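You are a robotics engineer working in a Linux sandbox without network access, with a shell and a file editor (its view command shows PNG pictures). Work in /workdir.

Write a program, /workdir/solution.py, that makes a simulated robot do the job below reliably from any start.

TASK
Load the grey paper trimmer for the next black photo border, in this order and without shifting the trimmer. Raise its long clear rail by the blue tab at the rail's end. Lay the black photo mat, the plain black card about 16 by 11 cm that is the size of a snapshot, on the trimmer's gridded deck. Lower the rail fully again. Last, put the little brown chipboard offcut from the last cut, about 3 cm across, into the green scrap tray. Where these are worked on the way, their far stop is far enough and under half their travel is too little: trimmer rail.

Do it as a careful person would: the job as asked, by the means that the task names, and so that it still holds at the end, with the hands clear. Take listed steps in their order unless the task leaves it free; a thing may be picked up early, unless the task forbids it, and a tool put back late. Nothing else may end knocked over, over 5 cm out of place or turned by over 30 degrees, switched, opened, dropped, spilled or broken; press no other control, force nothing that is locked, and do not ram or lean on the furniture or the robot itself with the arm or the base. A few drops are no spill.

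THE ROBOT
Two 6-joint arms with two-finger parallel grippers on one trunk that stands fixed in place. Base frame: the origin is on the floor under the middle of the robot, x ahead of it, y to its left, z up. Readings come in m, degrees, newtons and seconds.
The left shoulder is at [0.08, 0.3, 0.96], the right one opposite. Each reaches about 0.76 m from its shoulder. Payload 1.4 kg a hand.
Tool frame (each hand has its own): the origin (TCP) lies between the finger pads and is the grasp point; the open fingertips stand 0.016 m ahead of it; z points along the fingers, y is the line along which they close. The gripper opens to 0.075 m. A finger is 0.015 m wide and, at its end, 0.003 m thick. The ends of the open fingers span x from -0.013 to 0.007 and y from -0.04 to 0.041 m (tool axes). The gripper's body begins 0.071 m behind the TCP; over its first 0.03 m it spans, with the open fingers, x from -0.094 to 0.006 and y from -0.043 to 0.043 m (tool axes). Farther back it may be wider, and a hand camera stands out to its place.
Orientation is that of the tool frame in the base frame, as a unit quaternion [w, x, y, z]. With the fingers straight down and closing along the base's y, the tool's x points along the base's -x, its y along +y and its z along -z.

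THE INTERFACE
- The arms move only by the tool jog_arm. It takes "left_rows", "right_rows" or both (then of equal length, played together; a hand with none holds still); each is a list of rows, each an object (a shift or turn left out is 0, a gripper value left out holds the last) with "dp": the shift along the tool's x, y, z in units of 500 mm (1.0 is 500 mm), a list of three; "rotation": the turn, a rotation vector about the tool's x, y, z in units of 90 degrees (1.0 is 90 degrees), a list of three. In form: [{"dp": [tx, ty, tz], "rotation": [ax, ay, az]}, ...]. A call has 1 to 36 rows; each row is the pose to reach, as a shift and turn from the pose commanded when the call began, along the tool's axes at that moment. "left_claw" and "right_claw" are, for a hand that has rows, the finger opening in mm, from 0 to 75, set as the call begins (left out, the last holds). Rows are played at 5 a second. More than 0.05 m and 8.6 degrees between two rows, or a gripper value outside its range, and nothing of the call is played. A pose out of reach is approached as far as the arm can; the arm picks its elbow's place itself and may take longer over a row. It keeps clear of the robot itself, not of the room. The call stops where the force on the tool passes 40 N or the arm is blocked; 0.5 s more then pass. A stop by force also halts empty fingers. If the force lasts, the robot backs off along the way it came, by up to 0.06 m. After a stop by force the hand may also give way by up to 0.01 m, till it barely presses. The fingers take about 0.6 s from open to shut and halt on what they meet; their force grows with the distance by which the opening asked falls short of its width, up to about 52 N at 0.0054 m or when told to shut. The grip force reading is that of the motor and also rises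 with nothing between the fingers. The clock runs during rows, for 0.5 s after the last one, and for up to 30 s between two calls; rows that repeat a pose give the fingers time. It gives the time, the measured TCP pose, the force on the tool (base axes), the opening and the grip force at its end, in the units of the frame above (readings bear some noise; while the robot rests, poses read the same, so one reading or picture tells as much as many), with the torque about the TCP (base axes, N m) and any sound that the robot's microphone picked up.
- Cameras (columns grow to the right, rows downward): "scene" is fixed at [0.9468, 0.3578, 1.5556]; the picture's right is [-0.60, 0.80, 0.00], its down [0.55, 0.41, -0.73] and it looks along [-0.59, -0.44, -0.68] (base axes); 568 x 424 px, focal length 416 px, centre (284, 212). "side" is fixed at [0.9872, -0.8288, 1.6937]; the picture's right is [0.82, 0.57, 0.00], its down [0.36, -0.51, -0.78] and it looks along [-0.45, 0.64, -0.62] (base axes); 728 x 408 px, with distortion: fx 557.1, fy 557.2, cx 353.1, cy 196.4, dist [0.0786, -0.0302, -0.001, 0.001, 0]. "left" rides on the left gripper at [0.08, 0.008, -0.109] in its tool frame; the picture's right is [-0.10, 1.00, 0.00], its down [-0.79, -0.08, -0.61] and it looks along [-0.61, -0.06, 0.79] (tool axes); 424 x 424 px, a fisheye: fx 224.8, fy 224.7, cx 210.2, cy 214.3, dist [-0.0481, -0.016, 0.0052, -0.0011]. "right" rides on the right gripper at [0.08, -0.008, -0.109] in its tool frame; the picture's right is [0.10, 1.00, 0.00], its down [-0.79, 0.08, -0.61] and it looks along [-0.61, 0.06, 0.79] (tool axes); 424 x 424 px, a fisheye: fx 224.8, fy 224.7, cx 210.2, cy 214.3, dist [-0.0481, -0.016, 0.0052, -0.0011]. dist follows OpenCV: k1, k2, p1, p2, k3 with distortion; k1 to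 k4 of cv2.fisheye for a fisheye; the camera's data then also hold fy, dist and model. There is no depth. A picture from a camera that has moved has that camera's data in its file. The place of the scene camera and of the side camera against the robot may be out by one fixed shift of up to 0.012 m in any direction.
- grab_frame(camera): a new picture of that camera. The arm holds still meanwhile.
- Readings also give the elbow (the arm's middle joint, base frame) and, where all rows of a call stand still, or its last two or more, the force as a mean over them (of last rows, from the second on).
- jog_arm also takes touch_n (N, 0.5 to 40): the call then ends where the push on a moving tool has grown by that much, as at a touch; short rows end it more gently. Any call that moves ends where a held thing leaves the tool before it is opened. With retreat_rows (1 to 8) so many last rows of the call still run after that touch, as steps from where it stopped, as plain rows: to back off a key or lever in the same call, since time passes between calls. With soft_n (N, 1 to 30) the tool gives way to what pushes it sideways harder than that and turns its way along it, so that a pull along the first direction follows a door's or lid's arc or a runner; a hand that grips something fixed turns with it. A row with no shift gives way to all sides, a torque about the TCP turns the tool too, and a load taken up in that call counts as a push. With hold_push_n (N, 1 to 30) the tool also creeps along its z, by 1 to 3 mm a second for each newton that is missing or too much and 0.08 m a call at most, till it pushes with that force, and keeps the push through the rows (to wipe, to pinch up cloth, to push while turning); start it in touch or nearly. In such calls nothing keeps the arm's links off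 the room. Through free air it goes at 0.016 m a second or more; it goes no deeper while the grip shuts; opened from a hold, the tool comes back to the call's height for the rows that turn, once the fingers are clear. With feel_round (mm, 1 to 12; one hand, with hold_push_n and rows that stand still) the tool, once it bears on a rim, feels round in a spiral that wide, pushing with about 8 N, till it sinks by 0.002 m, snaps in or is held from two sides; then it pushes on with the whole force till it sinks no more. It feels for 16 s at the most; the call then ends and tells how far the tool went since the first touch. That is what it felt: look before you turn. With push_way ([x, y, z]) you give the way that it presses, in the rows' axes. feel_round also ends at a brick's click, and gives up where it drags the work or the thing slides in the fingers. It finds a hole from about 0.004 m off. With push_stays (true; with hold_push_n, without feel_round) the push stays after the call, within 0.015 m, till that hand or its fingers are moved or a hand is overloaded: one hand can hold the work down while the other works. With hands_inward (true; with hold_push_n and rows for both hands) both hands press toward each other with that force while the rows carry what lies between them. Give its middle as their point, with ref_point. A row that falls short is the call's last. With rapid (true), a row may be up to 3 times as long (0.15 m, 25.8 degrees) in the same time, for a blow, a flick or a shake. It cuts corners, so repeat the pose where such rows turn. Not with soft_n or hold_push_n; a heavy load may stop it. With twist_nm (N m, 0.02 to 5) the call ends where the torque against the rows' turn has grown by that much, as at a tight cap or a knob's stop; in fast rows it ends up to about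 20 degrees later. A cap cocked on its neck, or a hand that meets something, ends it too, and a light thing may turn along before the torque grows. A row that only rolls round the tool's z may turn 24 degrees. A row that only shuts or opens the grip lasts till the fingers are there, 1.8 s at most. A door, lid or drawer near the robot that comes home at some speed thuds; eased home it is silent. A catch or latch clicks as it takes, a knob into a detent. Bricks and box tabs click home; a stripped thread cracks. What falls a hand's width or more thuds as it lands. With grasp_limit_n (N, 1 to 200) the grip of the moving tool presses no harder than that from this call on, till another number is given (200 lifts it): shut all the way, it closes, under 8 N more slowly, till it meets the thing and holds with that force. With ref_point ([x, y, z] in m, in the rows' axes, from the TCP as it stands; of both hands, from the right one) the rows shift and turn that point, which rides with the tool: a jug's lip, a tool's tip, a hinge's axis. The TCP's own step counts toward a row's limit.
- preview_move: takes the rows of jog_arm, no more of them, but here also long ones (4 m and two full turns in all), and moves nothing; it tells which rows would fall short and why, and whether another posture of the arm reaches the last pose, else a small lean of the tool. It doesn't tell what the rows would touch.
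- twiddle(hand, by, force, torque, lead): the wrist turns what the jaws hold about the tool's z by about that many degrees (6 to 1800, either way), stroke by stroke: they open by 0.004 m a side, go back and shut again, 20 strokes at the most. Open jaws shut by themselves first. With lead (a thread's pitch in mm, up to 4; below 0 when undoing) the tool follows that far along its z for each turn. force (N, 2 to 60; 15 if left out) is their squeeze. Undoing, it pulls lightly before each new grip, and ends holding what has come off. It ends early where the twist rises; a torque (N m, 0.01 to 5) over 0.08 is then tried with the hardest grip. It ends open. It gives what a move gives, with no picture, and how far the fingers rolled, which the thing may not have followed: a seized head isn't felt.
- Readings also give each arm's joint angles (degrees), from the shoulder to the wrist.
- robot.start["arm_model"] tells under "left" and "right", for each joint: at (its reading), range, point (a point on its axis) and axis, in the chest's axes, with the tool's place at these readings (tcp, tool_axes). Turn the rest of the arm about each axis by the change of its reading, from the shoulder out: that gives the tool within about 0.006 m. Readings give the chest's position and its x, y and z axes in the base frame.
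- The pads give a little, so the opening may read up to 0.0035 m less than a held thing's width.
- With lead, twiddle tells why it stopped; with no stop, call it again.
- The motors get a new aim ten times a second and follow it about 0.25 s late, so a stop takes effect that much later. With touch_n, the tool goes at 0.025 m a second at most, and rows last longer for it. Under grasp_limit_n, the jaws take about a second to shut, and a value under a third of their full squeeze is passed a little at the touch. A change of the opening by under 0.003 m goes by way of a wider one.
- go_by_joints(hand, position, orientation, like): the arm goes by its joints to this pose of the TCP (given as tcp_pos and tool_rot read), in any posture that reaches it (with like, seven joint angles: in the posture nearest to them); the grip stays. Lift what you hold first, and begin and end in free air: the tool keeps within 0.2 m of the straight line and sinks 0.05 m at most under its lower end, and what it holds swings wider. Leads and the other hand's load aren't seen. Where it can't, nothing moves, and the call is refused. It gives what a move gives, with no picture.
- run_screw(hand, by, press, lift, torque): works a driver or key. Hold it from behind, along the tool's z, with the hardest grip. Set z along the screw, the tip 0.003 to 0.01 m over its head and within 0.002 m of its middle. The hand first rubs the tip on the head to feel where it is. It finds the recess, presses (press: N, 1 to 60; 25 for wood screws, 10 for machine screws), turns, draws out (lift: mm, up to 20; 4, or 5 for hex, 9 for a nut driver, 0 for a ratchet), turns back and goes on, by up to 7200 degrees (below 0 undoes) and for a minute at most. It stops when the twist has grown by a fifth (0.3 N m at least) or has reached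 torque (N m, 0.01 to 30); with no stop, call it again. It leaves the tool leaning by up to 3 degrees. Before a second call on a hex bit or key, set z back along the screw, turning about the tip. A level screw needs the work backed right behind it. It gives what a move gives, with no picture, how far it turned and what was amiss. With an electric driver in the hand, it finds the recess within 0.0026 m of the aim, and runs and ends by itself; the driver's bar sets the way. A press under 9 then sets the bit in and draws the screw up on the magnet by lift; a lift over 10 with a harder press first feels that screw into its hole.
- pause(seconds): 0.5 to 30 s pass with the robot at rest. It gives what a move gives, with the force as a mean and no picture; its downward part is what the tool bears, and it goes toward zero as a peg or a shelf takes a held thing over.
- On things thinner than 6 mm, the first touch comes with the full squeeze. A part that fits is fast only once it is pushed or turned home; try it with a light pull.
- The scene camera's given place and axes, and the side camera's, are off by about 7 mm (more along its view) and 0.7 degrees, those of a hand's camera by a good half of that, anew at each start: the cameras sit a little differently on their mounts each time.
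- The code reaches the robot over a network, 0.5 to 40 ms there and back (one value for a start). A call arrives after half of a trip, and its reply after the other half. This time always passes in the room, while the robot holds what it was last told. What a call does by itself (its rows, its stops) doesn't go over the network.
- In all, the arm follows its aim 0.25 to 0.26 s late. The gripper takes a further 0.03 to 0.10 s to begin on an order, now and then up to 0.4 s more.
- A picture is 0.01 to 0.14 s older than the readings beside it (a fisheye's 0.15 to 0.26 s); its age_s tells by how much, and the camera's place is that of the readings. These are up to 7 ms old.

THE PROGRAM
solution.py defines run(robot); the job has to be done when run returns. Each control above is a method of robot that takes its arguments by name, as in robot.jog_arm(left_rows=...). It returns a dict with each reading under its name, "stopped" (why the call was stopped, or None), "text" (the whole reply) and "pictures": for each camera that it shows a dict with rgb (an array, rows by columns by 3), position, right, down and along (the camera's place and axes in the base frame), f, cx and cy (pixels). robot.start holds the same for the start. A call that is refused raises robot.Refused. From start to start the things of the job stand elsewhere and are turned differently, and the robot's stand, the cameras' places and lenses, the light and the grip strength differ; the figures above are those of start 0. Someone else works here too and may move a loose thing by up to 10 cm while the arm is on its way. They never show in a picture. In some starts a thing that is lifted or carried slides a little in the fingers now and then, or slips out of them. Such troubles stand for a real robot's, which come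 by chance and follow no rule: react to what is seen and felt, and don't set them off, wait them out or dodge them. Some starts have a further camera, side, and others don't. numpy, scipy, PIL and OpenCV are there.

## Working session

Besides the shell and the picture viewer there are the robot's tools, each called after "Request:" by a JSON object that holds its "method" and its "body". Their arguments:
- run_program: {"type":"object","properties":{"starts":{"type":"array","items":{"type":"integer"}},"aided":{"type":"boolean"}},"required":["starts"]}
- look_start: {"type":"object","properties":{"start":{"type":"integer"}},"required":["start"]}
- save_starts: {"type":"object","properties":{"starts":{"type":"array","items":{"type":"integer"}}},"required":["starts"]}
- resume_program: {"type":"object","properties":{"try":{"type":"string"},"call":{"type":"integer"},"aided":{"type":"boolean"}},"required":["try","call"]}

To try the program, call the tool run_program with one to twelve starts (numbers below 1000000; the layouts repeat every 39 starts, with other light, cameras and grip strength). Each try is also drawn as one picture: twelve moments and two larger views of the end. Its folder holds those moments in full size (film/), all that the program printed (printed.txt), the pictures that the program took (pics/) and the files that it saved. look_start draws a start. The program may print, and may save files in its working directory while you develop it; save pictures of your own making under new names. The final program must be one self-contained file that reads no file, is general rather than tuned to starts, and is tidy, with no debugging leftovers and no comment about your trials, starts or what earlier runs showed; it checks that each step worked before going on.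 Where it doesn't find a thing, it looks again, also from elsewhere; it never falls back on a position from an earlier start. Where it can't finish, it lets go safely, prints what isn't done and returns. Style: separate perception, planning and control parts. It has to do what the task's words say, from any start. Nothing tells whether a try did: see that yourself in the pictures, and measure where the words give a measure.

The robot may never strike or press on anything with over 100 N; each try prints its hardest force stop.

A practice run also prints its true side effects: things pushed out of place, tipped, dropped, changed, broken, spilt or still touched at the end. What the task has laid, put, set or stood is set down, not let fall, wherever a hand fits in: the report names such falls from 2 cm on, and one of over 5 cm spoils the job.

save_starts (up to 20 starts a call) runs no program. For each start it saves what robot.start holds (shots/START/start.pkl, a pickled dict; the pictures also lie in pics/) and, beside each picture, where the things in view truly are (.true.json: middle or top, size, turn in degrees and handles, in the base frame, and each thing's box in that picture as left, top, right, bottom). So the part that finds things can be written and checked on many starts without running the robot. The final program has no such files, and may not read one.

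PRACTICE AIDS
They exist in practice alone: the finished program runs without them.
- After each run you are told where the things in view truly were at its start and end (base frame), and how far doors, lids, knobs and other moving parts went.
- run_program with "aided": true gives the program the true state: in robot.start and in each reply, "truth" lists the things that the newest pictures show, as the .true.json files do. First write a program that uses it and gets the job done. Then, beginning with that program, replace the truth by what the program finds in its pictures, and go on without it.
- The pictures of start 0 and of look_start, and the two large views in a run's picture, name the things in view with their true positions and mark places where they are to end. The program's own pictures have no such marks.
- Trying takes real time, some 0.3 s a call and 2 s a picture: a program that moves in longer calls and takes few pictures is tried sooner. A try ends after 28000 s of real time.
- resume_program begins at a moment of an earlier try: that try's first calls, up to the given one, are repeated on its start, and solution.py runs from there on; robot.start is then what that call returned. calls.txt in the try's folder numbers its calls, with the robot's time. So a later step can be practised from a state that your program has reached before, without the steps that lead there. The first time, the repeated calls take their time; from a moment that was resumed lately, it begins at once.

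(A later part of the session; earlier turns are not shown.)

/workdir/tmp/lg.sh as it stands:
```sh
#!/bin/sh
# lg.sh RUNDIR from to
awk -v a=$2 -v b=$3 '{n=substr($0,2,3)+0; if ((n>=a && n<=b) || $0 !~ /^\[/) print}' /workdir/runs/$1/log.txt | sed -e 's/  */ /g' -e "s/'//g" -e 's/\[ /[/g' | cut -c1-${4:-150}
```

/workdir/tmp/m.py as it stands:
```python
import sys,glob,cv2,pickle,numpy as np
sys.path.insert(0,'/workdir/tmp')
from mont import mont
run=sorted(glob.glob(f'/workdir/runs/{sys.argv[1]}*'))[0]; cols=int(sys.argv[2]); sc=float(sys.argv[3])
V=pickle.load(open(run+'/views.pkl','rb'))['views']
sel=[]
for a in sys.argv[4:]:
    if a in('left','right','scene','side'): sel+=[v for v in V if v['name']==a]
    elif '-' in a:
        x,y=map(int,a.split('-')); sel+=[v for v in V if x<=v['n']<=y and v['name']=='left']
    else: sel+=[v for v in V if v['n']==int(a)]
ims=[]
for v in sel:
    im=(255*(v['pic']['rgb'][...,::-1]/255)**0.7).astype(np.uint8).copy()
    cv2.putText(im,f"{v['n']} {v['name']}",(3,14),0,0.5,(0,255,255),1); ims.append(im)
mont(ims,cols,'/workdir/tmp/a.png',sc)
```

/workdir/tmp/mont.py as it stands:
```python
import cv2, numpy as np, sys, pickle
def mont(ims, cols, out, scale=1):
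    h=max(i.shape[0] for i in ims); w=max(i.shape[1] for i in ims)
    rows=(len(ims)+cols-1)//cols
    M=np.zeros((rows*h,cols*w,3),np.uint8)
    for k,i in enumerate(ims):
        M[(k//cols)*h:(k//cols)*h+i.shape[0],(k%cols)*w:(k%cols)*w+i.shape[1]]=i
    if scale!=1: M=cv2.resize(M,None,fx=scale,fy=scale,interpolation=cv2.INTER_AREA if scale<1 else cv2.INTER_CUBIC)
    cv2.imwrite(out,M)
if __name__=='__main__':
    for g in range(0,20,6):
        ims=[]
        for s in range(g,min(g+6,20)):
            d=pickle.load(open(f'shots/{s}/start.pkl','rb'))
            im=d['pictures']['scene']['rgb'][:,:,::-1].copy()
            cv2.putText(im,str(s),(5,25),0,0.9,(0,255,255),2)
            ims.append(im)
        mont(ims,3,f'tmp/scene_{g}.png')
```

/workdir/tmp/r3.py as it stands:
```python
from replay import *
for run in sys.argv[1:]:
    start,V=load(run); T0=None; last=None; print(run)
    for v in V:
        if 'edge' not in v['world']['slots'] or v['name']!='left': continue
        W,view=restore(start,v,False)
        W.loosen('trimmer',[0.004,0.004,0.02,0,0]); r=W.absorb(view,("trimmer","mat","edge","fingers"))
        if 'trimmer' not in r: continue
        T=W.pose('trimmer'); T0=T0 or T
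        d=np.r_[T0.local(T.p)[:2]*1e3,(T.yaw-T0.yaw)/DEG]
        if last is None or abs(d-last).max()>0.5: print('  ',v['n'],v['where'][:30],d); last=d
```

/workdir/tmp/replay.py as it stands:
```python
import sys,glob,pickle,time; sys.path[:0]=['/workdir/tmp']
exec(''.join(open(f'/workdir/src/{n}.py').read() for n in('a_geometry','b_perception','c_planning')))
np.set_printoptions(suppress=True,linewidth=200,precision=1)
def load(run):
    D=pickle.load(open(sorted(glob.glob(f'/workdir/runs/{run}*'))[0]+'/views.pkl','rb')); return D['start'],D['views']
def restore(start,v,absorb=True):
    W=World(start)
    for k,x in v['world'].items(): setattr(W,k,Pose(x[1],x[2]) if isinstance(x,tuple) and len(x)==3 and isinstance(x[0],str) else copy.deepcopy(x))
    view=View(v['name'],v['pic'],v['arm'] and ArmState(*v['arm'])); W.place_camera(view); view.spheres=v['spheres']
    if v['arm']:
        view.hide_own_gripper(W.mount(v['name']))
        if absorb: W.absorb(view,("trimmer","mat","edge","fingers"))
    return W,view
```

Request:
{"method": "run_program", "body": {"starts": [171,1051,2053,3056,4057,5058,6059,7061]}}

```text
start 171: the program ran to its end; ended at 390 s after 131 calls; force stops 0; side effects: none; picture: runs/041_start171/film.png
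truly, at the start (base frame, m): trimmer rail middle [0.472, 0.42, 0.774], turned to -0.0 degrees (shut 0.0, open 100.0); black photo mat middle [0.18, 0.46, 0.762], its own corners [[0.098, 0.408, 0.76], [0.258, 0.402, 0.76], [0.262, 0.512, 0.76], [0.102, 0.518, 0.76]], 100% lying open; trimmer deck top [0.417, 0.43, 0.771], turned 0.0 degrees; chipboard offcut middle [0.034, 0.555, 0.761], turned -35.0 degrees; green scrap tray middle [0.182, 0.654, 0.775], turned 174.0 degrees; fern card middle [0.3, 0.768, 0.763], its own corners [[0.293, 0.705, 0.76], [0.359, 0.743, 0.763], [0.308, 0.831, 0.762], [0.242, 0.793, 0.76]], 100% lying open; hills snapshot middle [0.0, 0.655, 0.762], its own corners [[-0.078, 0.608, 0.76], [0.073, 0.6, 0.76], [0.078, 0.702, 0.76], [-0.073, 0.71, 0.76]], 100% lying open; swing-out ruler middle [0.307, 0.445, 0.768], turned to 0.0 degrees (shut 0.0, open 90.0); width stop middle [0.43, 0.595, 0.779], slid to 0.0 (shut 0.0, open 0.09); beach snapshot middle [-0.03, 0.48, 0.762], its own corners [[-0.102, 0.424, 0.76], [0.049, 0.434, 0.76], [0.042, 0.536, 0.76], [-0.109, 0.526, 0.761]], 100% lying open; narrow black mat middle [0.035, 0.86, 0.761], its own corners [[0.024, 0.755, 0.76], [0.053, 0.756, 0.76], [0.046, 0.965, 0.76], [0.017, 0.964, 0.76]], 100% lying open; journal card middle [-0.035, 0.81, 0.761], its own corners [[-0.071, 0.757, 0.76], [0.005, 0.761, 0.76], [0.0, 0.863, 0.76], [-0.076, 0.859, 0.76]], 100% lying open; black compass die-cut middle [0.367, 0.852, 0.763], turned -3.0 degrees; black wheel die-cut middle [0.354, 0.885, 0.763], turned 0.0 degrees; paper trimmer middle [0.412, 0.434, 0.77], turned 0.0 degrees; black arrow die-cut middle [0.341, 0.906, 0.763], turned 50.0 degrees
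truly, at the end (base frame, m): trimmer rail middle [0.472, 0.42, 0.774], turned to 0.1 degrees (shut 0.0, open 100.0); black photo mat middle [0.426, 0.36, 0.77], its own corners [[0.494, 0.43, 0.772], [0.337, 0.398, 0.771], [0.359, 0.291, 0.768], [0.516, 0.322, 0.769]], 100% lying open; trimmer deck top [0.417, 0.43, 0.771], turned 0.0 degrees; chipboard offcut middle [0.181, 0.655, 0.765], turned -60.0 degrees; green scrap tray middle [0.182, 0.654, 0.775], turned 175.0 degrees; swing-out ruler middle [0.307, 0.445, 0.768], turned to 0.0 degrees (shut 0.0, open 90.0); width stop middle [0.43, 0.595, 0.779], slid to 0.0 (shut 0.0, open 0.09); paper trimmer middle [0.413, 0.434, 0.77], turned 0.0 degrees; fern card middle [0.3, 0.768, 0.763], its own corners [[0.293, 0.705, 0.76], [0.359, 0.743, 0.763], [0.308, 0.831, 0.762], [0.242, 0.793, 0.76]], 100% lying open
truly, parts that move: trimmer rail turns from 0 (shut) to 100 (open) degrees: -0 at the start, -0 to 100 on the way, 0.1 at the end; swing-out ruler turns from 0 (shut) to 90 (open) degrees: 0 at the start, 0 to 0 on the way, 0 at the end; width stop slides from 0 (shut) to 90 (open) mm: 0 at the start, 0 to 0 on the way, 0 at the end; rubber roller turns from 0 (shut) to 360 (open) degrees: -0.1 at the start, -0.1 to -0.1 on the way, -0.1 at the end

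start 1051: the program ran to its end; ended at 330 s after 129 calls; force stops 0; side effects: none; picture: runs/041_start1051/film.png
truly, at the start (base frame, m): trimmer rail middle [0.595, -0.072, 0.774], turned to -0.0 degrees (shut 0.0, open 100.0); black photo mat middle [0.417, 0.163, 0.762], its own corners [[0.323, 0.183, 0.76], [0.432, 0.067, 0.76], [0.512, 0.142, 0.76], [0.403, 0.258, 0.76]], 100% lying open; trimmer deck top [0.563, -0.026, 0.771], turned -45.0 degrees; chipboard offcut middle [0.431, 0.304, 0.761], turned 158.0 degrees; green scrap tray middle [0.566, 0.329, 0.775], turned -56.0 degrees; beach snapshot middle [0.283, 0.325, 0.762], its own corners [[0.192, 0.337, 0.76], [0.307, 0.237, 0.76], [0.374, 0.314, 0.76], [0.259, 0.414, 0.761]], 100% lying open; hills snapshot middle [0.428, 0.428, 0.762], its own corners [[0.339, 0.45, 0.76], [0.441, 0.337, 0.76], [0.516, 0.405, 0.76], [0.415, 0.518, 0.76]], 100% lying open; rubber brayer middle [0.388, 0.566, 0.772], turned -42.0 degrees; swing-out ruler middle [0.496, 0.062, 0.768], turned to 0.0 degrees (shut 0.0, open 90.0); journal card middle [0.513, 0.562, 0.761], its own corners [[0.45, 0.55, 0.76], [0.506, 0.499, 0.76], [0.575, 0.575, 0.76], [0.519, 0.625, 0.76]], 100% lying open; rubber roller middle [0.438, 0.622, 0.776], turned to -0.1 degrees (shut 0.0, open 360.0); narrow black mat middle [0.597, 0.548, 0.761], its own corners [[0.515, 0.481, 0.76], [0.536, 0.461, 0.76], [0.68, 0.615, 0.76], [0.659, 0.635, 0.76]], 100% lying open; paper trimmer middle [0.563, -0.02, 0.77], turned -45.0 degrees; fern card middle [0.72, 0.296, 0.763], its own corners [[0.671, 0.256, 0.76], [0.744, 0.236, 0.763], [0.77, 0.335, 0.762], [0.697, 0.355, 0.76]], 100% lying open; width stop middle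 [0.689, 0.081, 0.779], slid to 0.0 (shut 0.0, open 0.09); black feather die-cut middle [0.793, 0.298, 0.763], turned -25.0 degrees
truly, at the end (base frame, m): trimmer rail middle [0.596, -0.073, 0.774], turned to 0.2 degrees (shut 0.0, open 100.0); black photo mat middle [0.565, -0.027, 0.772], its own corners [[0.578, 0.069, 0.773], [0.471, -0.049, 0.769], [0.552, -0.123, 0.77], [0.66, -0.005, 0.774]], 100% lying open; trimmer deck top [0.564, -0.027, 0.771], turned -45.0 degrees; chipboard offcut middle [0.565, 0.332, 0.765], turned 160.0 degrees; green scrap tray middle [0.566, 0.329, 0.775], turned -56.0 degrees; rubber brayer middle [0.388, 0.566, 0.772], turned -42.0 degrees; rubber roller middle [0.438, 0.622, 0.776], turned to -0.1 degrees (shut 0.0, open 360.0); hills snapshot middle [0.428, 0.428, 0.762], its own corners [[0.339, 0.45, 0.76], [0.441, 0.337, 0.76], [0.516, 0.405, 0.76], [0.415, 0.518, 0.76]], 100% lying open; beach snapshot middle [0.283, 0.325, 0.762], its own corners [[0.192, 0.337, 0.76], [0.307, 0.237, 0.76], [0.374, 0.314, 0.76], [0.259, 0.414, 0.761]], 100% lying open
truly, parts that move: trimmer rail turns from 0 (shut) to 100 (open) degrees: -0 at the start, -0 to 99.6 on the way, 0.2 at the end; swing-out ruler turns from 0 (shut) to 90 (open) degrees: 0 at the start, 0 to 0 on the way, 0 at the end; rubber roller turns from 0 (shut) to 360 (open) degrees: -0.1 at the start, -0.1 to -0.1 on the way, -0.1 at the end; width stop slides from 0 (shut) to 90 (open) mm: 0 at the start, 0 to 0 on the way, 0 at the end

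start 2053: the program ran to its end; ended at 330 s after 131 calls; force stops 0; side effects: none; picture: runs/041_start2053/film.png
truly, at the start (base frame, m): trimmer rail middle [0.56, -0.037, 0.774], turned to -0.0 degrees (shut 0.0, open 100.0); black photo mat middle [0.382, 0.198, 0.762], its own corners [[0.287, 0.219, 0.76], [0.396, 0.102, 0.76], [0.477, 0.177, 0.76], [0.368, 0.294, 0.76]], 100% lying open; trimmer deck top [0.528, 0.009, 0.771], turned -45.0 degrees; chipboard offcut middle [0.506, 0.248, 0.761], turned -145.0 degrees; green scrap tray middle [0.568, 0.421, 0.775], turned 11.0 degrees; beach snapshot middle [0.247, 0.361, 0.762], its own corners [[0.157, 0.372, 0.76], [0.271, 0.272, 0.76], [0.338, 0.349, 0.76], [0.224, 0.449, 0.761]], 100% lying open; hills snapshot middle [0.392, 0.463, 0.762], its own corners [[0.304, 0.485, 0.76], [0.405, 0.373, 0.76], [0.481, 0.441, 0.76], [0.38, 0.554, 0.76]], 100% lying open; swing-out ruler middle [0.461, 0.098, 0.768], turned to 0.0 degrees (shut 0.0, open 90.0); rubber brayer middle [0.353, 0.601, 0.772], turned -42.0 degrees; fern card middle [0.685, 0.331, 0.763], its own corners [[0.635, 0.291, 0.76], [0.708, 0.272, 0.763], [0.735, 0.37, 0.762], [0.662, 0.39, 0.76]], 100% lying open; width stop middle [0.654, 0.117, 0.779], slid to 0.0 (shut 0.0, open 0.09); journal card middle [0.477, 0.598, 0.761], its own corners [[0.415, 0.585, 0.76], [0.471, 0.534, 0.76], [0.54, 0.61, 0.76], [0.483, 0.661, 0.76]], 100% lying open; paper trimmer middle [0.528, 0.015, 0.77], turned -45.0 degrees; narrow black mat middle [0.562, 0.583, 0.761], its own corners [[0.48, 0.516, 0.76], [0.501, 0.497, 0.76], [0.644, 0.65, 0.76], [0.623, 0.67, 0.76]], 100% lying open; rubber roller middle [0.403, 0.658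, 0.776], turned to -0.1 degrees (shut 0.0, open 360.0); black feather die-cut middle [0.758, 0.334, 0.763], turned -25.0 degrees
truly, at the end (base frame, m): trimmer rail middle [0.561, -0.038, 0.774], turned to 0.1 degrees (shut 0.0, open 100.0); black photo mat middle [0.529, 0.008, 0.772], its own corners [[0.54, 0.104, 0.773], [0.435, -0.017, 0.769], [0.519, -0.089, 0.77], [0.623, 0.032, 0.774]], 100% lying open; trimmer deck top [0.529, 0.009, 0.771], turned -45.0 degrees; chipboard offcut middle [0.567, 0.423, 0.765], turned -127.0 degrees; green scrap tray middle [0.568, 0.421, 0.775], turned 11.0 degrees; rubber brayer middle [0.353, 0.601, 0.772], turned -42.0 degrees; hills snapshot middle [0.392, 0.463, 0.762], its own corners [[0.304, 0.485, 0.76], [0.405, 0.373, 0.76], [0.481, 0.441, 0.76], [0.38, 0.554, 0.76]], 100% lying open; beach snapshot middle [0.247, 0.361, 0.762], its own corners [[0.157, 0.372, 0.76], [0.271, 0.272, 0.76], [0.338, 0.349, 0.76], [0.224, 0.449, 0.761]], 100% lying open; rubber roller middle [0.403, 0.658, 0.776], turned to -0.1 degrees (shut 0.0, open 360.0); journal card middle [0.477, 0.598, 0.761], its own corners [[0.415, 0.585, 0.76], [0.471, 0.534, 0.76], [0.54, 0.61, 0.76], [0.483, 0.661, 0.76]], 100% lying open
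truly, parts that move: trimmer rail turns from 0 (shut) to 100 (open) degrees: -0 at the start, -0 to 99.8 on the way, 0.1 at the end; swing-out ruler turns from 0 (shut) to 90 (open) degrees: 0 at the start, 0 to 0.1 on the way, 0.1 at the end; width stop slides from 0 (shut) to 90 (open) mm: 0 at the start, 0 to 0 on the way, 0 at the end; rubber roller turns from 0 (shut) to 360 (open) degrees: -0.1 at the start, -0.1 to -0.1 on the way, -0.1 at the end

start 3056: the program ran to its end; ended at 312 s after 129 calls; force stops 0; side effects: none; picture: runs/041_start3056/film.png
truly, at the start (base frame, m): trimmer rail middle [0.595, -0.072, 0.774], turned to -0.0 degrees (shut 0.0, open 100.0); black photo mat middle [0.417, 0.163, 0.762], its own corners [[0.323, 0.183, 0.76], [0.432, 0.067, 0.76], [0.512, 0.142, 0.76], [0.403, 0.258, 0.76]], 100% lying open; trimmer deck top [0.563, -0.026, 0.771], turned -45.0 degrees; chipboard offcut middle [0.549, 0.239, 0.761], turned 163.0 degrees; green scrap tray middle [0.581, 0.353, 0.775], turned 104.0 degrees; beach snapshot middle [0.283, 0.325, 0.762], its own corners [[0.192, 0.337, 0.76], [0.307, 0.237, 0.76], [0.374, 0.314, 0.76], [0.259, 0.414, 0.761]], 100% lying open; hills snapshot middle [0.428, 0.428, 0.762], its own corners [[0.339, 0.45, 0.76], [0.441, 0.337, 0.76], [0.516, 0.405, 0.76], [0.415, 0.518, 0.76]], 100% lying open; rubber brayer middle [0.388, 0.566, 0.772], turned -42.0 degrees; swing-out ruler middle [0.496, 0.062, 0.768], turned to 0.0 degrees (shut 0.0, open 90.0); journal card middle [0.513, 0.562, 0.761], its own corners [[0.45, 0.55, 0.76], [0.506, 0.499, 0.76], [0.575, 0.575, 0.76], [0.519, 0.625, 0.76]], 100% lying open; narrow black mat middle [0.597, 0.548,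 0.761], its own corners [[0.515, 0.481, 0.76], [0.536, 0.461, 0.76], [0.68, 0.615, 0.76], [0.659, 0.635, 0.76]], 100% lying open; rubber roller middle [0.438, 0.622, 0.776], turned to -0.1 degrees (shut 0.0, open 360.0); paper trimmer middle [0.563, -0.02, 0.77], turned -45.0 degrees; fern card middle [0.72, 0.296, 0.763], its own corners [[0.671, 0.256, 0.76], [0.744, 0.236, 0.763], [0.77, 0.335, 0.762], [0.697, 0.355, 0.76]], 100% lying open; width stop middle [0.689, 0.081, 0.779], slid to 0.0 (shut 0.0, open 0.09); black feather die-cut middle [0.793, 0.298, 0.763], turned -25.0 degrees
truly, at the end (base frame, m): trimmer rail middle [0.596, -0.073, 0.774], turned to 0.1 degrees (shut 0.0, open 100.0); black photo mat middle [0.564, -0.027, 0.772], its own corners [[0.576, 0.069, 0.773], [0.469, -0.05, 0.769], [0.552, -0.123, 0.77], [0.658, -0.004, 0.774]], 100% lying open; trimmer deck top [0.564, -0.026, 0.771], turned -45.0 degrees; chipboard offcut middle [0.58, 0.354, 0.765], turned 177.0 degrees; green scrap tray middle [0.581, 0.353, 0.775], turned 104.0 degrees; rubber brayer middle [0.388, 0.566, 0.772], turned -42.0 degrees; rubber roller middle [0.438, 0.622, 0.776], turned to -0.1 degrees (shut 0.0, open 360.0); beach snapshot middle [0.283, 0.325, 0.762], its own corners [[0.192, 0.337, 0.76], [0.307, 0.237, 0.76], [0.374, 0.314, 0.76], [0.259, 0.414, 0.761]], 100% lying open; hills snapshot middle [0.428, 0.428, 0.762], its own corners [[0.339, 0.45, 0.76], [0.441, 0.337, 0.76], [0.516, 0.405, 0.76], [0.415, 0.518, 0.76]], 100% lying open; journal card middle [0.513, 0.562, 0.761], its own corners [[0.45, 0.55, 0.76], [0.506, 0.499, 0.76], [0.575, 0.575, 0.76], [0.519, 0.625, 0.76]], 100% lying open
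truly, parts that move: trimmer rail turns from 0 (shut) to 100 (open) degrees: -0 at the start, -0 to 99 on the way, 0.1 at the end; swing-out ruler turns from 0 (shut) to 90 (open) degrees: 0 at the start, 0 to 0 on the way, 0 at the end; rubber roller turns from 0 (shut) to 360 (open) degrees: -0.1 at the start, -0.1 to -0.1 on the way, -0.1 at the end; width stop slides from 0 (shut) to 90 (open) mm: 0 at the start, 0 to 0 on the way, 0 at the end

start 4057: the program ran to its end; ended at 383 s after 145 calls; force stops 0; side effects: none; picture: runs/041_start4057/film.png
truly, at the start (base frame, m): trimmer rail middle [0.56, -0.037, 0.774], turned to -0.0 degrees (shut 0.0, open 100.0); black photo mat middle [0.382, 0.198, 0.762], its own corners [[0.287, 0.219, 0.76], [0.396, 0.102, 0.76], [0.477, 0.177, 0.76], [0.368, 0.294, 0.76]], 100% lying open; trimmer deck top [0.528, 0.009, 0.771], turned -45.0 degrees; chipboard offcut middle [0.324, 0.291, 0.761], turned -91.0 degrees; green scrap tray middle [0.536, 0.392, 0.775], turned -139.0 degrees; beach snapshot middle [0.247, 0.361, 0.762], its own corners [[0.157, 0.372, 0.76], [0.271, 0.272, 0.76], [0.338, 0.349, 0.76], [0.224, 0.449, 0.761]], 100% lying open; hills snapshot middle [0.392, 0.463, 0.762], its own corners [[0.304, 0.485, 0.76], [0.405, 0.373, 0.76], [0.481, 0.441, 0.76], [0.38, 0.554, 0.76]], 100% lying open; swing-out ruler middle [0.461, 0.098, 0.768], turned to 0.0 degrees (shut 0.0, open 90.0); rubber brayer middle [0.353, 0.601, 0.772], turned -42.0 degrees; fern card middle [0.685, 0.331, 0.763], its own corners [[0.635, 0.291, 0.76], [0.708, 0.272, 0.763], [0.735, 0.37, 0.762], [0.662, 0.39, 0.76]], 100% lying open; width stop middle [0.654, 0.117, 0.779], slid to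 0.0 (shut 0.0, open 0.09); journal card middle [0.477, 0.598, 0.761], its own corners [[0.415, 0.585, 0.76], [0.471, 0.534, 0.76], [0.54, 0.61, 0.76], [0.483, 0.661, 0.76]], 100% lying open; paper trimmer middle [0.528, 0.015, 0.77], turned -45.0 degrees; narrow black mat middle [0.562, 0.583, 0.761], its own corners [[0.48, 0.516, 0.76], [0.501, 0.497, 0.76], [0.644, 0.65, 0.76], [0.623, 0.67, 0.76]], 100% lying open; rubber roller middle [0.403, 0.658, 0.776], turned to -0.1 degrees (shut 0.0, open 360.0); black feather die-cut middle [0.758, 0.334, 0.763], turned -25.0 degrees
truly, at the end (base frame, m): trimmer rail middle [0.565, -0.04, 0.774], turned to 0.1 degrees (shut 0.0, open 100.0); black photo mat middle [0.533, 0.012, 0.772], its own corners [[0.544, 0.109, 0.774], [0.44, -0.013, 0.77], [0.523, -0.084, 0.77], [0.627, 0.037, 0.774]], 100% lying open; trimmer deck top [0.535, 0.008, 0.771], turned -48.0 degrees; chipboard offcut middle [0.537, 0.402, 0.765], turned -79.0 degrees; green scrap tray middle [0.536, 0.392, 0.775], turned -139.0 degrees; rubber brayer middle [0.353, 0.601, 0.772], turned -42.0 degrees; hills snapshot middle [0.392, 0.463, 0.762], its own corners [[0.304, 0.485, 0.76], [0.405, 0.373, 0.76], [0.481, 0.441, 0.76], [0.38, 0.554, 0.76]], 100% lying open; rubber roller middle [0.403, 0.658, 0.776], turned to -0.1 degrees (shut 0.0, open 360.0); beach snapshot middle [0.247, 0.361, 0.762], its own corners [[0.157, 0.372, 0.76], [0.271, 0.272, 0.76], [0.338, 0.349, 0.76], [0.224, 0.449, 0.761]], 100% lying open; journal card middle [0.477, 0.598, 0.761], its own corners [[0.415, 0.585, 0.76], [0.471, 0.534, 0.76], [0.54, 0.61, 0.76], [0.483, 0.661, 0.76]], 100% lying open
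truly, parts that move: trimmer rail turns from 0 (shut) to 100 (open) degrees: -0 at the start, -0 to 99.4 on the way, 0.1 at the end; swing-out ruler turns from 0 (shut) to 90 (open) degrees: 0 at the start, 0 to 0 on the way, -0 at the end; width stop slides from 0 (shut) to 90 (open) mm: 0 at the start, 0 to 0 on the way, 0 at the end; rubber roller turns from 0 (shut) to 360 (open) degrees: -0.1 at the start, -0.1 to -0.1 on the way, -0.1 at the end

start 5058: the program ran to its end; ended at 433 s after 160 calls; force stops 0; side effects: none; picture: runs/041_start5058/film.png
truly, at the start (base frame, m): trimmer rail middle [0.56, -0.108, 0.774], turned to -0.0 degrees (shut 0.0, open 100.0); black photo mat middle [0.382, 0.127, 0.762], its own corners [[0.287, 0.148, 0.76], [0.396, 0.031, 0.76], [0.477, 0.106, 0.76], [0.368, 0.223, 0.76]], 100% lying open; trimmer deck top [0.528, -0.061, 0.771], turned -45.0 degrees; chipboard offcut middle [0.31, 0.204, 0.761], turned -45.0 degrees; green scrap tray middle [0.504, 0.279, 0.775], turned -157.0 degrees; hills snapshot middle [0.392, 0.392, 0.762], its own corners [[0.304, 0.415, 0.76], [0.405, 0.302, 0.76], [0.481, 0.37, 0.76], [0.38, 0.483, 0.76]], 100% lying open; beach snapshot middle [0.247, 0.29, 0.762], its own corners [[0.157, 0.301, 0.76], [0.271, 0.202, 0.76], [0.338, 0.279, 0.76], [0.224, 0.378, 0.761]], 100% lying open; rubber brayer middle [0.353, 0.531, 0.772], turned -42.0 degrees; journal card middle [0.477, 0.527, 0.761], its own corners [[0.415, 0.515, 0.76], [0.471, 0.464, 0.76], [0.54, 0.539, 0.76], [0.483, 0.59, 0.76]], 100% lying open; narrow black mat middle [0.562, 0.513, 0.761], its own corners [[0.48, 0.446, 0.76], [0.501, 0.426, 0.76], [0.644, 0.579, 0.76], [0.623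, 0.599, 0.76]], 100% lying open; paper trimmer middle [0.528, -0.055, 0.77], turned -45.0 degrees; swing-out ruler middle [0.461, 0.027, 0.768], turned to 0.0 degrees (shut 0.0, open 90.0); rubber roller middle [0.403, 0.587, 0.776], turned to -0.1 degrees (shut 0.0, open 360.0); fern card middle [0.685, 0.26, 0.763], its own corners [[0.635, 0.221, 0.76], [0.708, 0.201, 0.763], [0.735, 0.3, 0.762], [0.662, 0.319, 0.76]], 100% lying open; width stop middle [0.654, 0.046, 0.779], slid to 0.0 (shut 0.0, open 0.09); black feather die-cut middle [0.758, 0.263, 0.763], turned -25.0 degrees
truly, at the end (base frame, m): trimmer rail middle [0.56, -0.108, 0.774], turned to 0.1 degrees (shut 0.0, open 100.0); black photo mat middle [0.526, -0.063, 0.772], its own corners [[0.544, 0.032, 0.773], [0.431, -0.081, 0.769], [0.509, -0.159, 0.77], [0.622, -0.045, 0.773]], 100% lying open; trimmer deck top [0.528, -0.061, 0.771], turned -45.0 degrees; chipboard offcut middle [0.501, 0.28, 0.765], turned -29.0 degrees; green scrap tray middle [0.504, 0.279, 0.775], turned -157.0 degrees; rubber brayer middle [0.353, 0.531, 0.772], turned -42.0 degrees; rubber roller middle [0.403, 0.587, 0.776], turned to -0.1 degrees (shut 0.0, open 360.0); hills snapshot middle [0.392, 0.392, 0.762], its own corners [[0.304, 0.415, 0.76], [0.405, 0.302, 0.76], [0.481, 0.37, 0.76], [0.38, 0.483, 0.76]], 100% lying open; beach snapshot middle [0.247, 0.29, 0.762], its own corners [[0.157, 0.301, 0.76], [0.271, 0.202, 0.76], [0.338, 0.279, 0.76], [0.224, 0.378, 0.761]], 100% lying open; journal card middle [0.477, 0.527, 0.761], its own corners [[0.415, 0.515, 0.76], [0.471, 0.464, 0.76], [0.54, 0.539, 0.76], [0.483, 0.59, 0.76]], 100% lying open
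truly, parts that move: trimmer rail turns from 0 (shut) to 100 (open) degrees: -0 at the start, -0 to 99.6 on the way, 0.1 at the end; swing-out ruler turns from 0 (shut) to 90 (open) degrees: 0 at the start, 0 to 0 on the way, 0 at the end; rubber roller turns from 0 (shut) to 360 (open) degrees: -0.1 at the start, -0.1 to -0.1 on the way, -0.1 at the end; width stop slides from 0 (shut) to 90 (open) mm: 0 at the start, 0 to 0 on the way, 0 at the end

start 6059: the program ran to its end; ended at 320 s after 129 calls; force stops 0; side effects: none; picture: runs/041_start6059/film.png
truly, at the start (base frame, m): trimmer rail middle [0.595, -0.072, 0.774], turned to -0.0 degrees (shut 0.0, open 100.0); black photo mat middle [0.417, 0.163, 0.762], its own corners [[0.323, 0.183, 0.76], [0.432, 0.067, 0.76], [0.512, 0.142, 0.76], [0.403, 0.258, 0.76]], 100% lying open; trimmer deck top [0.563, -0.026, 0.771], turned -45.0 degrees; chipboard offcut middle [0.549, 0.239, 0.761], turned 163.0 degrees; green scrap tray middle [0.581, 0.353, 0.775], turned 104.0 degrees; beach snapshot middle [0.283, 0.325, 0.762], its own corners [[0.192, 0.337, 0.76], [0.307, 0.237, 0.76], [0.374, 0.314, 0.76], [0.259, 0.414, 0.761]], 100% lying open; hills snapshot middle [0.428, 0.428, 0.762], its own corners [[0.339, 0.45, 0.76], [0.441, 0.337, 0.76], [0.516, 0.405, 0.76], [0.415, 0.518, 0.76]], 100% lying open; rubber brayer middle [0.388, 0.566, 0.772], turned -42.0 degrees; swing-out ruler middle [0.496, 0.062, 0.768], turned to 0.0 degrees (shut 0.0, open 90.0); journal card middle [0.513, 0.562, 0.761], its own corners [[0.45, 0.55, 0.76], [0.506, 0.499, 0.76], [0.575, 0.575, 0.76], [0.519, 0.625, 0.76]], 100% lying open; narrow black mat middle [0.597, 0.548, 0.761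], its own corners [[0.515, 0.481, 0.76], [0.536, 0.461, 0.76], [0.68, 0.615, 0.76], [0.659, 0.635, 0.76]], 100% lying open; paper trimmer middle [0.563, -0.02, 0.77], turned -45.0 degrees; rubber roller middle [0.438, 0.622, 0.776], turned to -0.1 degrees (shut 0.0, open 360.0); fern card middle [0.72, 0.296, 0.763], its own corners [[0.671, 0.256, 0.76], [0.744, 0.236, 0.763], [0.77, 0.335, 0.762], [0.697, 0.355, 0.76]], 100% lying open; width stop middle [0.689, 0.081, 0.779], slid to 0.0 (shut 0.0, open 0.09); black feather die-cut middle [0.793, 0.298, 0.763], turned -25.0 degrees
truly, at the end (base frame, m): trimmer rail middle [0.596, -0.073, 0.774], turned to 0.1 degrees (shut 0.0, open 100.0); black photo mat middle [0.565, -0.028, 0.772], its own corners [[0.577, 0.068, 0.773], [0.47, -0.051, 0.769], [0.553, -0.124, 0.77], [0.659, -0.005, 0.774]], 100% lying open; trimmer deck top [0.564, -0.026, 0.771], turned -45.0 degrees; chipboard offcut middle [0.581, 0.352, 0.765], turned 176.0 degrees; green scrap tray middle [0.581, 0.353, 0.775], turned 104.0 degrees; rubber brayer middle [0.388, 0.566, 0.772], turned -42.0 degrees; rubber roller middle [0.438, 0.622, 0.776], turned to -0.1 degrees (shut 0.0, open 360.0); beach snapshot middle [0.283, 0.325, 0.762], its own corners [[0.192, 0.337, 0.76], [0.307, 0.237, 0.76], [0.374, 0.314, 0.76], [0.259, 0.414, 0.761]], 100% lying open; hills snapshot middle [0.428, 0.428, 0.762], its own corners [[0.339, 0.45, 0.76], [0.441, 0.337, 0.76], [0.516, 0.405, 0.76], [0.415, 0.518, 0.76]], 100% lying open; journal card middle [0.513, 0.562, 0.761], its own corners [[0.45, 0.55, 0.76], [0.506, 0.499, 0.76], [0.575, 0.575, 0.76], [0.519, 0.625, 0.76]], 100% lying open
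truly, parts that move: trimmer rail turns from 0 (shut) to 100 (open) degrees: -0 at the start, -0 to 99.3 on the way, 0.1 at the end; swing-out ruler turns from 0 (shut) to 90 (open) degrees: 0 at the start, 0 to 0 on the way, 0 at the end; rubber roller turns from 0 (shut) to 360 (open) degrees: -0.1 at the start, -0.1 to -0.1 on the way, -0.1 at the end; width stop slides from 0 (shut) to 90 (open) mm: 0 at the start, 0 to 0 on the way, 0 at the end

start 7061: the program ran to its end; ended at 475 s after 181 calls; force stops 0; side effects: none; picture: runs/041_start7061/film.png
truly, at the start (base frame, m): trimmer rail middle [0.56, -0.108, 0.774], turned to -0.0 degrees (shut 0.0, open 100.0); black photo mat middle [0.382, 0.127, 0.762], its own corners [[0.287, 0.148, 0.76], [0.396, 0.031, 0.76], [0.477, 0.106, 0.76], [0.368, 0.223, 0.76]], 100% lying open; trimmer deck top [0.528, -0.061, 0.771], turned -45.0 degrees; chipboard offcut middle [0.464, 0.249, 0.761], turned 11.0 degrees; green scrap tray middle [0.552, 0.361, 0.775], turned -128.0 degrees; hills snapshot middle [0.392, 0.392, 0.762], its own corners [[0.304, 0.415, 0.76], [0.405, 0.302, 0.76], [0.481, 0.37, 0.76], [0.38, 0.483, 0.76]], 100% lying open; beach snapshot middle [0.247, 0.29, 0.762], its own corners [[0.157, 0.301, 0.76], [0.271, 0.202, 0.76], [0.338, 0.279, 0.76], [0.224, 0.378, 0.761]], 100% lying open; rubber brayer middle [0.353, 0.531, 0.772], turned -42.0 degrees; journal card middle [0.477, 0.527, 0.761], its own corners [[0.415, 0.515, 0.76], [0.471, 0.464, 0.76], [0.54, 0.539, 0.76], [0.483, 0.59, 0.76]], 100% lying open; narrow black mat middle [0.562, 0.513, 0.761], its own corners [[0.48, 0.446, 0.76], [0.501, 0.426, 0.76], [0.644, 0.579, 0.76], [0.623,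 0.599, 0.76]], 100% lying open; paper trimmer middle [0.528, -0.055, 0.77], turned -45.0 degrees; swing-out ruler middle [0.461, 0.027, 0.768], turned to 0.0 degrees (shut 0.0, open 90.0); rubber roller middle [0.403, 0.587, 0.776], turned to -0.1 degrees (shut 0.0, open 360.0); fern card middle [0.685, 0.26, 0.763], its own corners [[0.635, 0.221, 0.76], [0.708, 0.201, 0.763], [0.735, 0.3, 0.762], [0.662, 0.319, 0.76]], 100% lying open; width stop middle [0.654, 0.046, 0.779], slid to 0.0 (shut 0.0, open 0.09); black feather die-cut middle [0.758, 0.263, 0.763], turned -25.0 degrees
truly, at the end (base frame, m): trimmer rail middle [0.56, -0.108, 0.774], turned to 0.1 degrees (shut 0.0, open 100.0); black photo mat middle [0.528, -0.064, 0.772], its own corners [[0.542, 0.032, 0.773], [0.434, -0.086, 0.769], [0.515, -0.16, 0.77], [0.623, -0.042, 0.774]], 100% lying open; trimmer deck top [0.528, -0.062, 0.771], turned -45.0 degrees; chipboard offcut middle [0.551, 0.364, 0.765], turned 28.0 degrees; green scrap tray middle [0.552, 0.361, 0.775], turned -128.0 degrees; rubber brayer middle [0.353, 0.531, 0.772], turned -42.0 degrees; rubber roller middle [0.403, 0.587, 0.776], turned to -0.1 degrees (shut 0.0, open 360.0); hills snapshot middle [0.392, 0.392, 0.762], its own corners [[0.304, 0.415, 0.76], [0.405, 0.302, 0.76], [0.481, 0.37, 0.76], [0.38, 0.483, 0.76]], 100% lying open; journal card middle [0.477, 0.527, 0.761], its own corners [[0.415, 0.515, 0.76], [0.471, 0.464, 0.76], [0.54, 0.539, 0.76], [0.483, 0.59, 0.76]], 100% lying open; beach snapshot middle [0.247, 0.29, 0.762], its own corners [[0.157, 0.301, 0.76], [0.271, 0.202, 0.76], [0.338, 0.279, 0.76], [0.224, 0.378, 0.761]], 100% lying open
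truly, parts that move: trimmer rail turns from 0 (shut) to 100 (open) degrees: -0 at the start, -0 to 99 on the way, 0.1 at the end; swing-out ruler turns from 0 (shut) to 90 (open) degrees: 0 at the start, 0 to 0 on the way, 0 at the end; rubber roller turns from 0 (shut) to 360 (open) degrees: -0.1 at the start, -0.1 to -0.1 on the way, -0.1 at the end; width stop slides from 0 (shut) to 90 (open) mm: 0 at the start, 0 to 0 on the way, 0 at the end
```

```bash
cd /workdir; for r in 041_start4057 041_start5058 041_start7061; do echo == $r; grep -E "SETBACK|STOP|plan_slide_on_deck => \(|plan_slide_to|measure_rail" runs/$r/log.txt | sed -e 's/  */ /g' -e "s/'//g" | cut -c1-150; done; tmp/lg.sh 041_start4057 54 96 140 | grep -v -E "absorb (scene|side|left m )|find_mat|look_at|plan_carry"
```

```text
== 041_start4057
[ 24 56] measure_rail => 0.005 0.2s
[ 42 101] measure_rail => 1.627 0.3s
[ 57 133] measure_rail => 1.727 0.2s
[ 59 138] plan_slide_to_edge => (0.000, [ 0.4 0.5 1.8 0.9 1.6 -0.9], (G90, G90), P[-208.5 -99.6] 179) 14.1s
[ 99 262] measure_rail => 1.749 0.3s
[114 307] measure_rail => 0.007 0.2s
== 041_start5058
[ 24 55] measure_rail => 0.005 0.1s
[ 41 100] measure_rail => 1.735 0.3s
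[ 43 105] plan_slide_to_edge => (0.000, [0.4 0.6 1.7 0.8 1.6 0.9], (G90, G90), P[-210. -91.5] 178) 14.6s
[ 68 185] SETBACK the fingers missed the mat
[ 74 196] plan_slide_to_edge => (0.000, [ 0.9 0.6 1.7 0.8 1.6 -0.9], (G90, G90), P[-209.9 -91.6] 183) 17.9s
[114 323] measure_rail => 1.742 0.2s
[129 368] measure_rail => 0.009 0.1s
== 041_start7061
[ 24 57] measure_rail => 0.009 0.1s
[ 41 100] measure_rail => 1.726 0.3s
[ 43 105] plan_slide_to_edge => (0.000, [0.4 0.6 1.7 0.8 1.6 0.9], (G90, G90), P[-210.2 -91.3] 178) 14.5s
[ 68 188] SETBACK the fingers missed the mat
[ 74 199] plan_slide_to_edge => (0.000, [0.7 0.6 1.7 0.8 1.6 0.9], (G90, G90), P[-210.1 -91.2] 181) 15.6s
[114 323] measure_rail => 1.726 0.3s
[129 368] measure_rail => 0.009 0.2s
[146 406] SETBACK the fingers missed the offcut
[54 133] locate_rail>travel l tip [-31.2 217. 374.5] miss [0.8 1.2 -5.2] F [-2.7, -0.4, -1.7] w 74.9 0.0 
[55 133] absorb left tmef -> f [0. 0. -0.]
[57 133] measure_rail => 1.727 0.2s
[59 138] absorb left tmef -> tmf [-0.1 -0.7 0.1]
[59 138] plan_slide_on_deck => None 0.0s
[59 138] plan_pinch => None 0.0s
[59 138] plan_pinch => ([1.1 0.8 1.5 1.2 2.2 0.4], (G52, G52, G52), (G52)..6, P[-345.1 -379. ] 45) 13.4s
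[59 138] plan_slide_to_edge => (0.000, [0.4 0.5 1.8 0.9 1.6 -0.9], (G90, G90), P[-208.5 -99.6] 179) 14.1s
[60 156] slide_mat>travel l tip [-238.8 22.7 47.1] miss [0.6 -1.2 -0.9] F [-0.3, 1.4, 1.4] w 74.9 0.0 
[61 156] absorb left tmef -> tmef [-0.5 -0.3 -0.2]
[62 162] slide_mat>grip l tip [-239.1 22.8 46.7] miss [0.8 -0.8 -1.2] F [-1.6, 0.5, 0.6] w 0.4 0.0 
[63 165] slide_mat>trace l tip [-240.1 21.7 1.9] miss [-0.2 -1.6 2.2] F [-0.3, 0.3, 4.2] w 0.4 0.0 
[64 166] slide_mat>trace l tip [-239.8 20.8 1.8] miss [-0.2 -1.9 2.1] F [2.5, -0.3, 6.2] w 0.4 0.1 
[65 166] absorb left tmef -> m [-0.2 0.1 -0. ]
[66 171] slide_mat>trace l tip [-209.4 -93.9 2.5] miss [-0.4 4.9 2.6] F [-2.1, 3.7, 5.0] w 0.4 0.0 
[67 173] slide_mat>trace l tip [-209.4 -98.9 45.4] miss [-0.9 1.3 -2.6] F [0.8, -1.1, -2.4] w 0.4 0.2 
[70 178] absorb left tmef -> tmef [0.4 -1. 0.1]
[70 178] plan_slide_on_deck => None 0.0s
[70 178] plan_pinch => ([1.1 0.8 1.5 1.2 2.2 0.4], (G52, G52, G52), (G52)..6, P[-343.3 -379.2] 46) 17.2s
[71 198] pinch_mat>grip l tip [-240.5 -99.8 100.2] miss [-1.8 -0. -0.2] F [2.3, -2.5, -0.5] w 54.2 0.1 
[72 201] pinch_mat>travel l tip [-191.7 -147. 64.5] miss [-0.4 0.2 -1.5] F [-0.8, 4.9, 0.9] w 54.2 0.1 
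[73 201] absorb left tmef -> tmf [0.4 -1.4 -0.7]
[74 203] pinch_mat>trace l tip [-192.5 -148.2 16.7] miss [-0.9 -0.5 -1. ] F [0.5, -1.0, 2.0] w 54.2 0.1 
[75 203] absorb left tmef -> tmf [0.5 -0.6 -0.2]
[76 205] pinch_mat>approach>trace l tip [-193.1 -137.7 1.8] miss [-1.5 0.5 -1.9] F [-1.6, -0.4, 1.1] w 54.2 0.2 
[77 207] pinch_mat>approach>trace l tip [-192. -131.3 -6.2] miss [-1.3 -0.6 -1.5] F [-0.9, -1.1, 0.2] w 54.2 0.1 
[78 211] pinch_mat>grip l tip [-192.3 -124.7 -3.8] miss [-1.4 5.5 0.8] F [0.6, -2.6, 1.5] w 24.6 1.1 
[79 212] pinch_mat>trace l tip [-191.8 -123.2 0.5] miss [-1.1 4.6 0.4] F [2.4, -4.2, -1.1] w 19.9 0.8 
[80 214] pinch_mat>trace l tip [-191.8 -121.6 14.6] miss [-1.1 2.9 -0.9] F [0.6, -2.4, -2.6] w 14.8 0.3 
[81 215] pinch_mat>trace l tip [-191.2 -115.8 30.4] miss [-0.4 2.5 -0.1] F [2.1, -3.6, -1.9] w 9.7 0.2 
[82 217] pinch_mat>trace l tip [-191.9 -109.5 43.6] miss [-1. 0.9 -0.4] F [1.4, -4.2, 0.0] w 5.5 0.1 
[83 218] pinch_mat>trace l tip [-191.7 -100.4 53.9] miss [-0.6 0.4 -2.1] F [1.3, -4.2, -2.2] w 1.6 28.9 
[85 230] carry_mat l tip [-90.6 -61.7 50.5] miss [-50.4 -40.9 5. ] F [-1.8, -0.6, 3.8] w 1.6 28.1 
[86 232] carry_mat l tip [-44.1 -18.4 44.9] miss [-2. 0.6 -3.8] F [-1.2, 0.0, 1.8] w 1.6 28.7 
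[87 234] carry_mat>approach>trace l tip [-43.8 -17. 46.1] miss [-0.7 0.3 -1.5] F [-0.2, 1.5, -3.2] w 1.6 28.6 
[88 237] carry_mat>approach>trace l tip [-44.3 -18.4 36.5] miss [-0.1 0.2 -0.3] F [-0.8, 1.4, -3.2] w 1.6 28.7 
[89 239] carry_mat>grip l tip [-45. -18.6 34.2] miss [-1. 0. -2.5] F [-0.4, 0.7, -1.2] w 35.5 0.2 
[90 245] carry_mat>trace l tip [-51.6 -19.6 76. ] miss [-0.4 -0. -1.6] F [-1.7, -0.1, -2.2] w 35.5 0.0 
[93 253] absorb left tmef -> tmf [-1.2 -0.4 -0.2]
[95 257] absorb left tmef -> tmef [-0.8 -1.5 0. ]
[96 262] locate_rail>travel l tip [-30.9 209.9 376.4] miss [1.1 1.8 -5.7] F [-0.5, 0.7, -0.4] w 74.5 0.0 
```

```bash
cd /workdir && tmp/lg.sh 041_start4057 27 53 140 | grep -v -E "absorb (scene|side|left m )|find_mat|look_at|plan_carry"; cd tmp; python r3.py 041_start4057 | head -8;  python m.py 041_start4057 3 0.9 40 55 42
```

```text
[27 62] turn_rail>trace l tip [68. -217.1 8.4] miss [-0.3 -0.6 -1.4] F [-3.0, 3.6, 3.2] w 27.7 0.1 
[28 62] absorb left tmef -> tef [-0.4 0.2 0.5]
[29 64] turn_rail>approach>trace l tip [67.1 -199.2 7.5] miss [-1.3 -0.7 -2.6] F [1.2, -4.1, -4.0] w 27.7 0.0 
[30 66] turn_rail>approach>trace l tip [70.1 -186.1 9.9] miss [0.6 -1.8 -2.4] F [1.6, -3.8, -2.8] w 27.7 0.0 
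[31 76] turn_rail>trace l tip [64.3 -32.5 316.2] miss [0.2 -280.8 -66.1] F [-5.2, 1.7, -2.3] w 27.7 0.1 
[32 84] turn_rail>trace l tip [57.7 248.3 383.4] miss [-0.6 0.2 5.5] F [-12.8, -0.4, -1.8] w 27.7 0.1 
[33 84] turn_rail>trace l tip [57.8 248.2 383.7] miss [-0.5 0.2 5.8] F [-4.9, 0.5, 0.1] w 27.7 0.0 
[34 86] turn_rail>grip l tip [57.5 248.2 383.4] miss [-0.8 0.2 5.3] F [-0.4, 0.3, 2.2] w 55.8 0.0 
[35 89] turn_rail>trace l tip [-14.3 238.3 372.2] miss [0.6 -0.6 -5.3] F [4.4, -0.1, 0.5] w 55.8 0.1 
[38 97] absorb left tmef -> tmef [-0.7 0.2 -0.2]
[39 101] locate_rail>travel l tip [-30.1 218.1 372.9] miss [1.9 2.1 -6.6] F [-4.1, 0.1, -0.7] w 74.9 0.0 
[40 101] absorb left tmef -> f [0. 0. -0.1]
[42 101] measure_rail => 1.627 0.3s
[43 104] turn_rail>travel l tip [-11. 198.3 376.7] miss [-1. 0.2 -4. ] F [5.1, 0.8, 1.3] w 74.9 0.1 
[44 105] turn_rail>trace l tip [-10.7 198.4 376.4] miss [-0.8 0.3 -4. ] F [-1.7, 0.4, 0.2] w 74.9 0.1 
[45 109] turn_rail>approach>trace l tip [33.8 200.4 378.1] miss [-1.2 1.7 -3.7] F [-7.4, 1.8, -1.8] w 74.9 0.0 
[46 111] turn_rail>approach>trace l tip [62.7 201.8 390.6] miss [-3.1 5.3 3.9] F [-4.6, 1.9, -0.1] w 74.9 0.1 
[47 113] turn_rail>grip l tip [63.8 201.1 391.1] miss [-2.1 4.7 4.3] F [-4.2, 1.8, -0.2] w 28.5 0.2 
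[48 116] turn_rail>trace l tip [64.9 247.1 383.4] miss [0.4 -1.1 3.6] F [-5.8, -0.1, -0.1] w 28.5 0.1 
[49 118] turn_rail>grip l tip [64.6 247.6 383.4] miss [0.1 -0.7 3.6] F [-4.8, 0.0, 0.6] w 56.6 0.0 
[50 121] turn_rail>trace l tip [-8.1 237.9 372.1] miss [0.3 -0.2 -5.4] F [11.3, 0.4, 2.9] w 56.6 0.0 
[53 128] absorb left tmef -> tmef [-0.6 -5.8 -0. ]
041_start4057
   20 locate_rail>look_at>glance [0. 0. 0.]
   28 turn_rail>glance [ 0.4 -0.6  0.4]
   38 locate_rail>look_at>glance [ 0.5 -0.   0.3]
   53 locate_rail>look_at>glance [ 5.7  4.7 -2.4]
   59 locate_mat>look_at>glance [ 4.8  5.8 -2.3]
   61 slide_mat>check_mat_unmoved>gl [ 3.6  6.4 -1.9]
   65 slide_mat>check_mat_unmoved>gl [ 3.9  5.2 -2. ]
```

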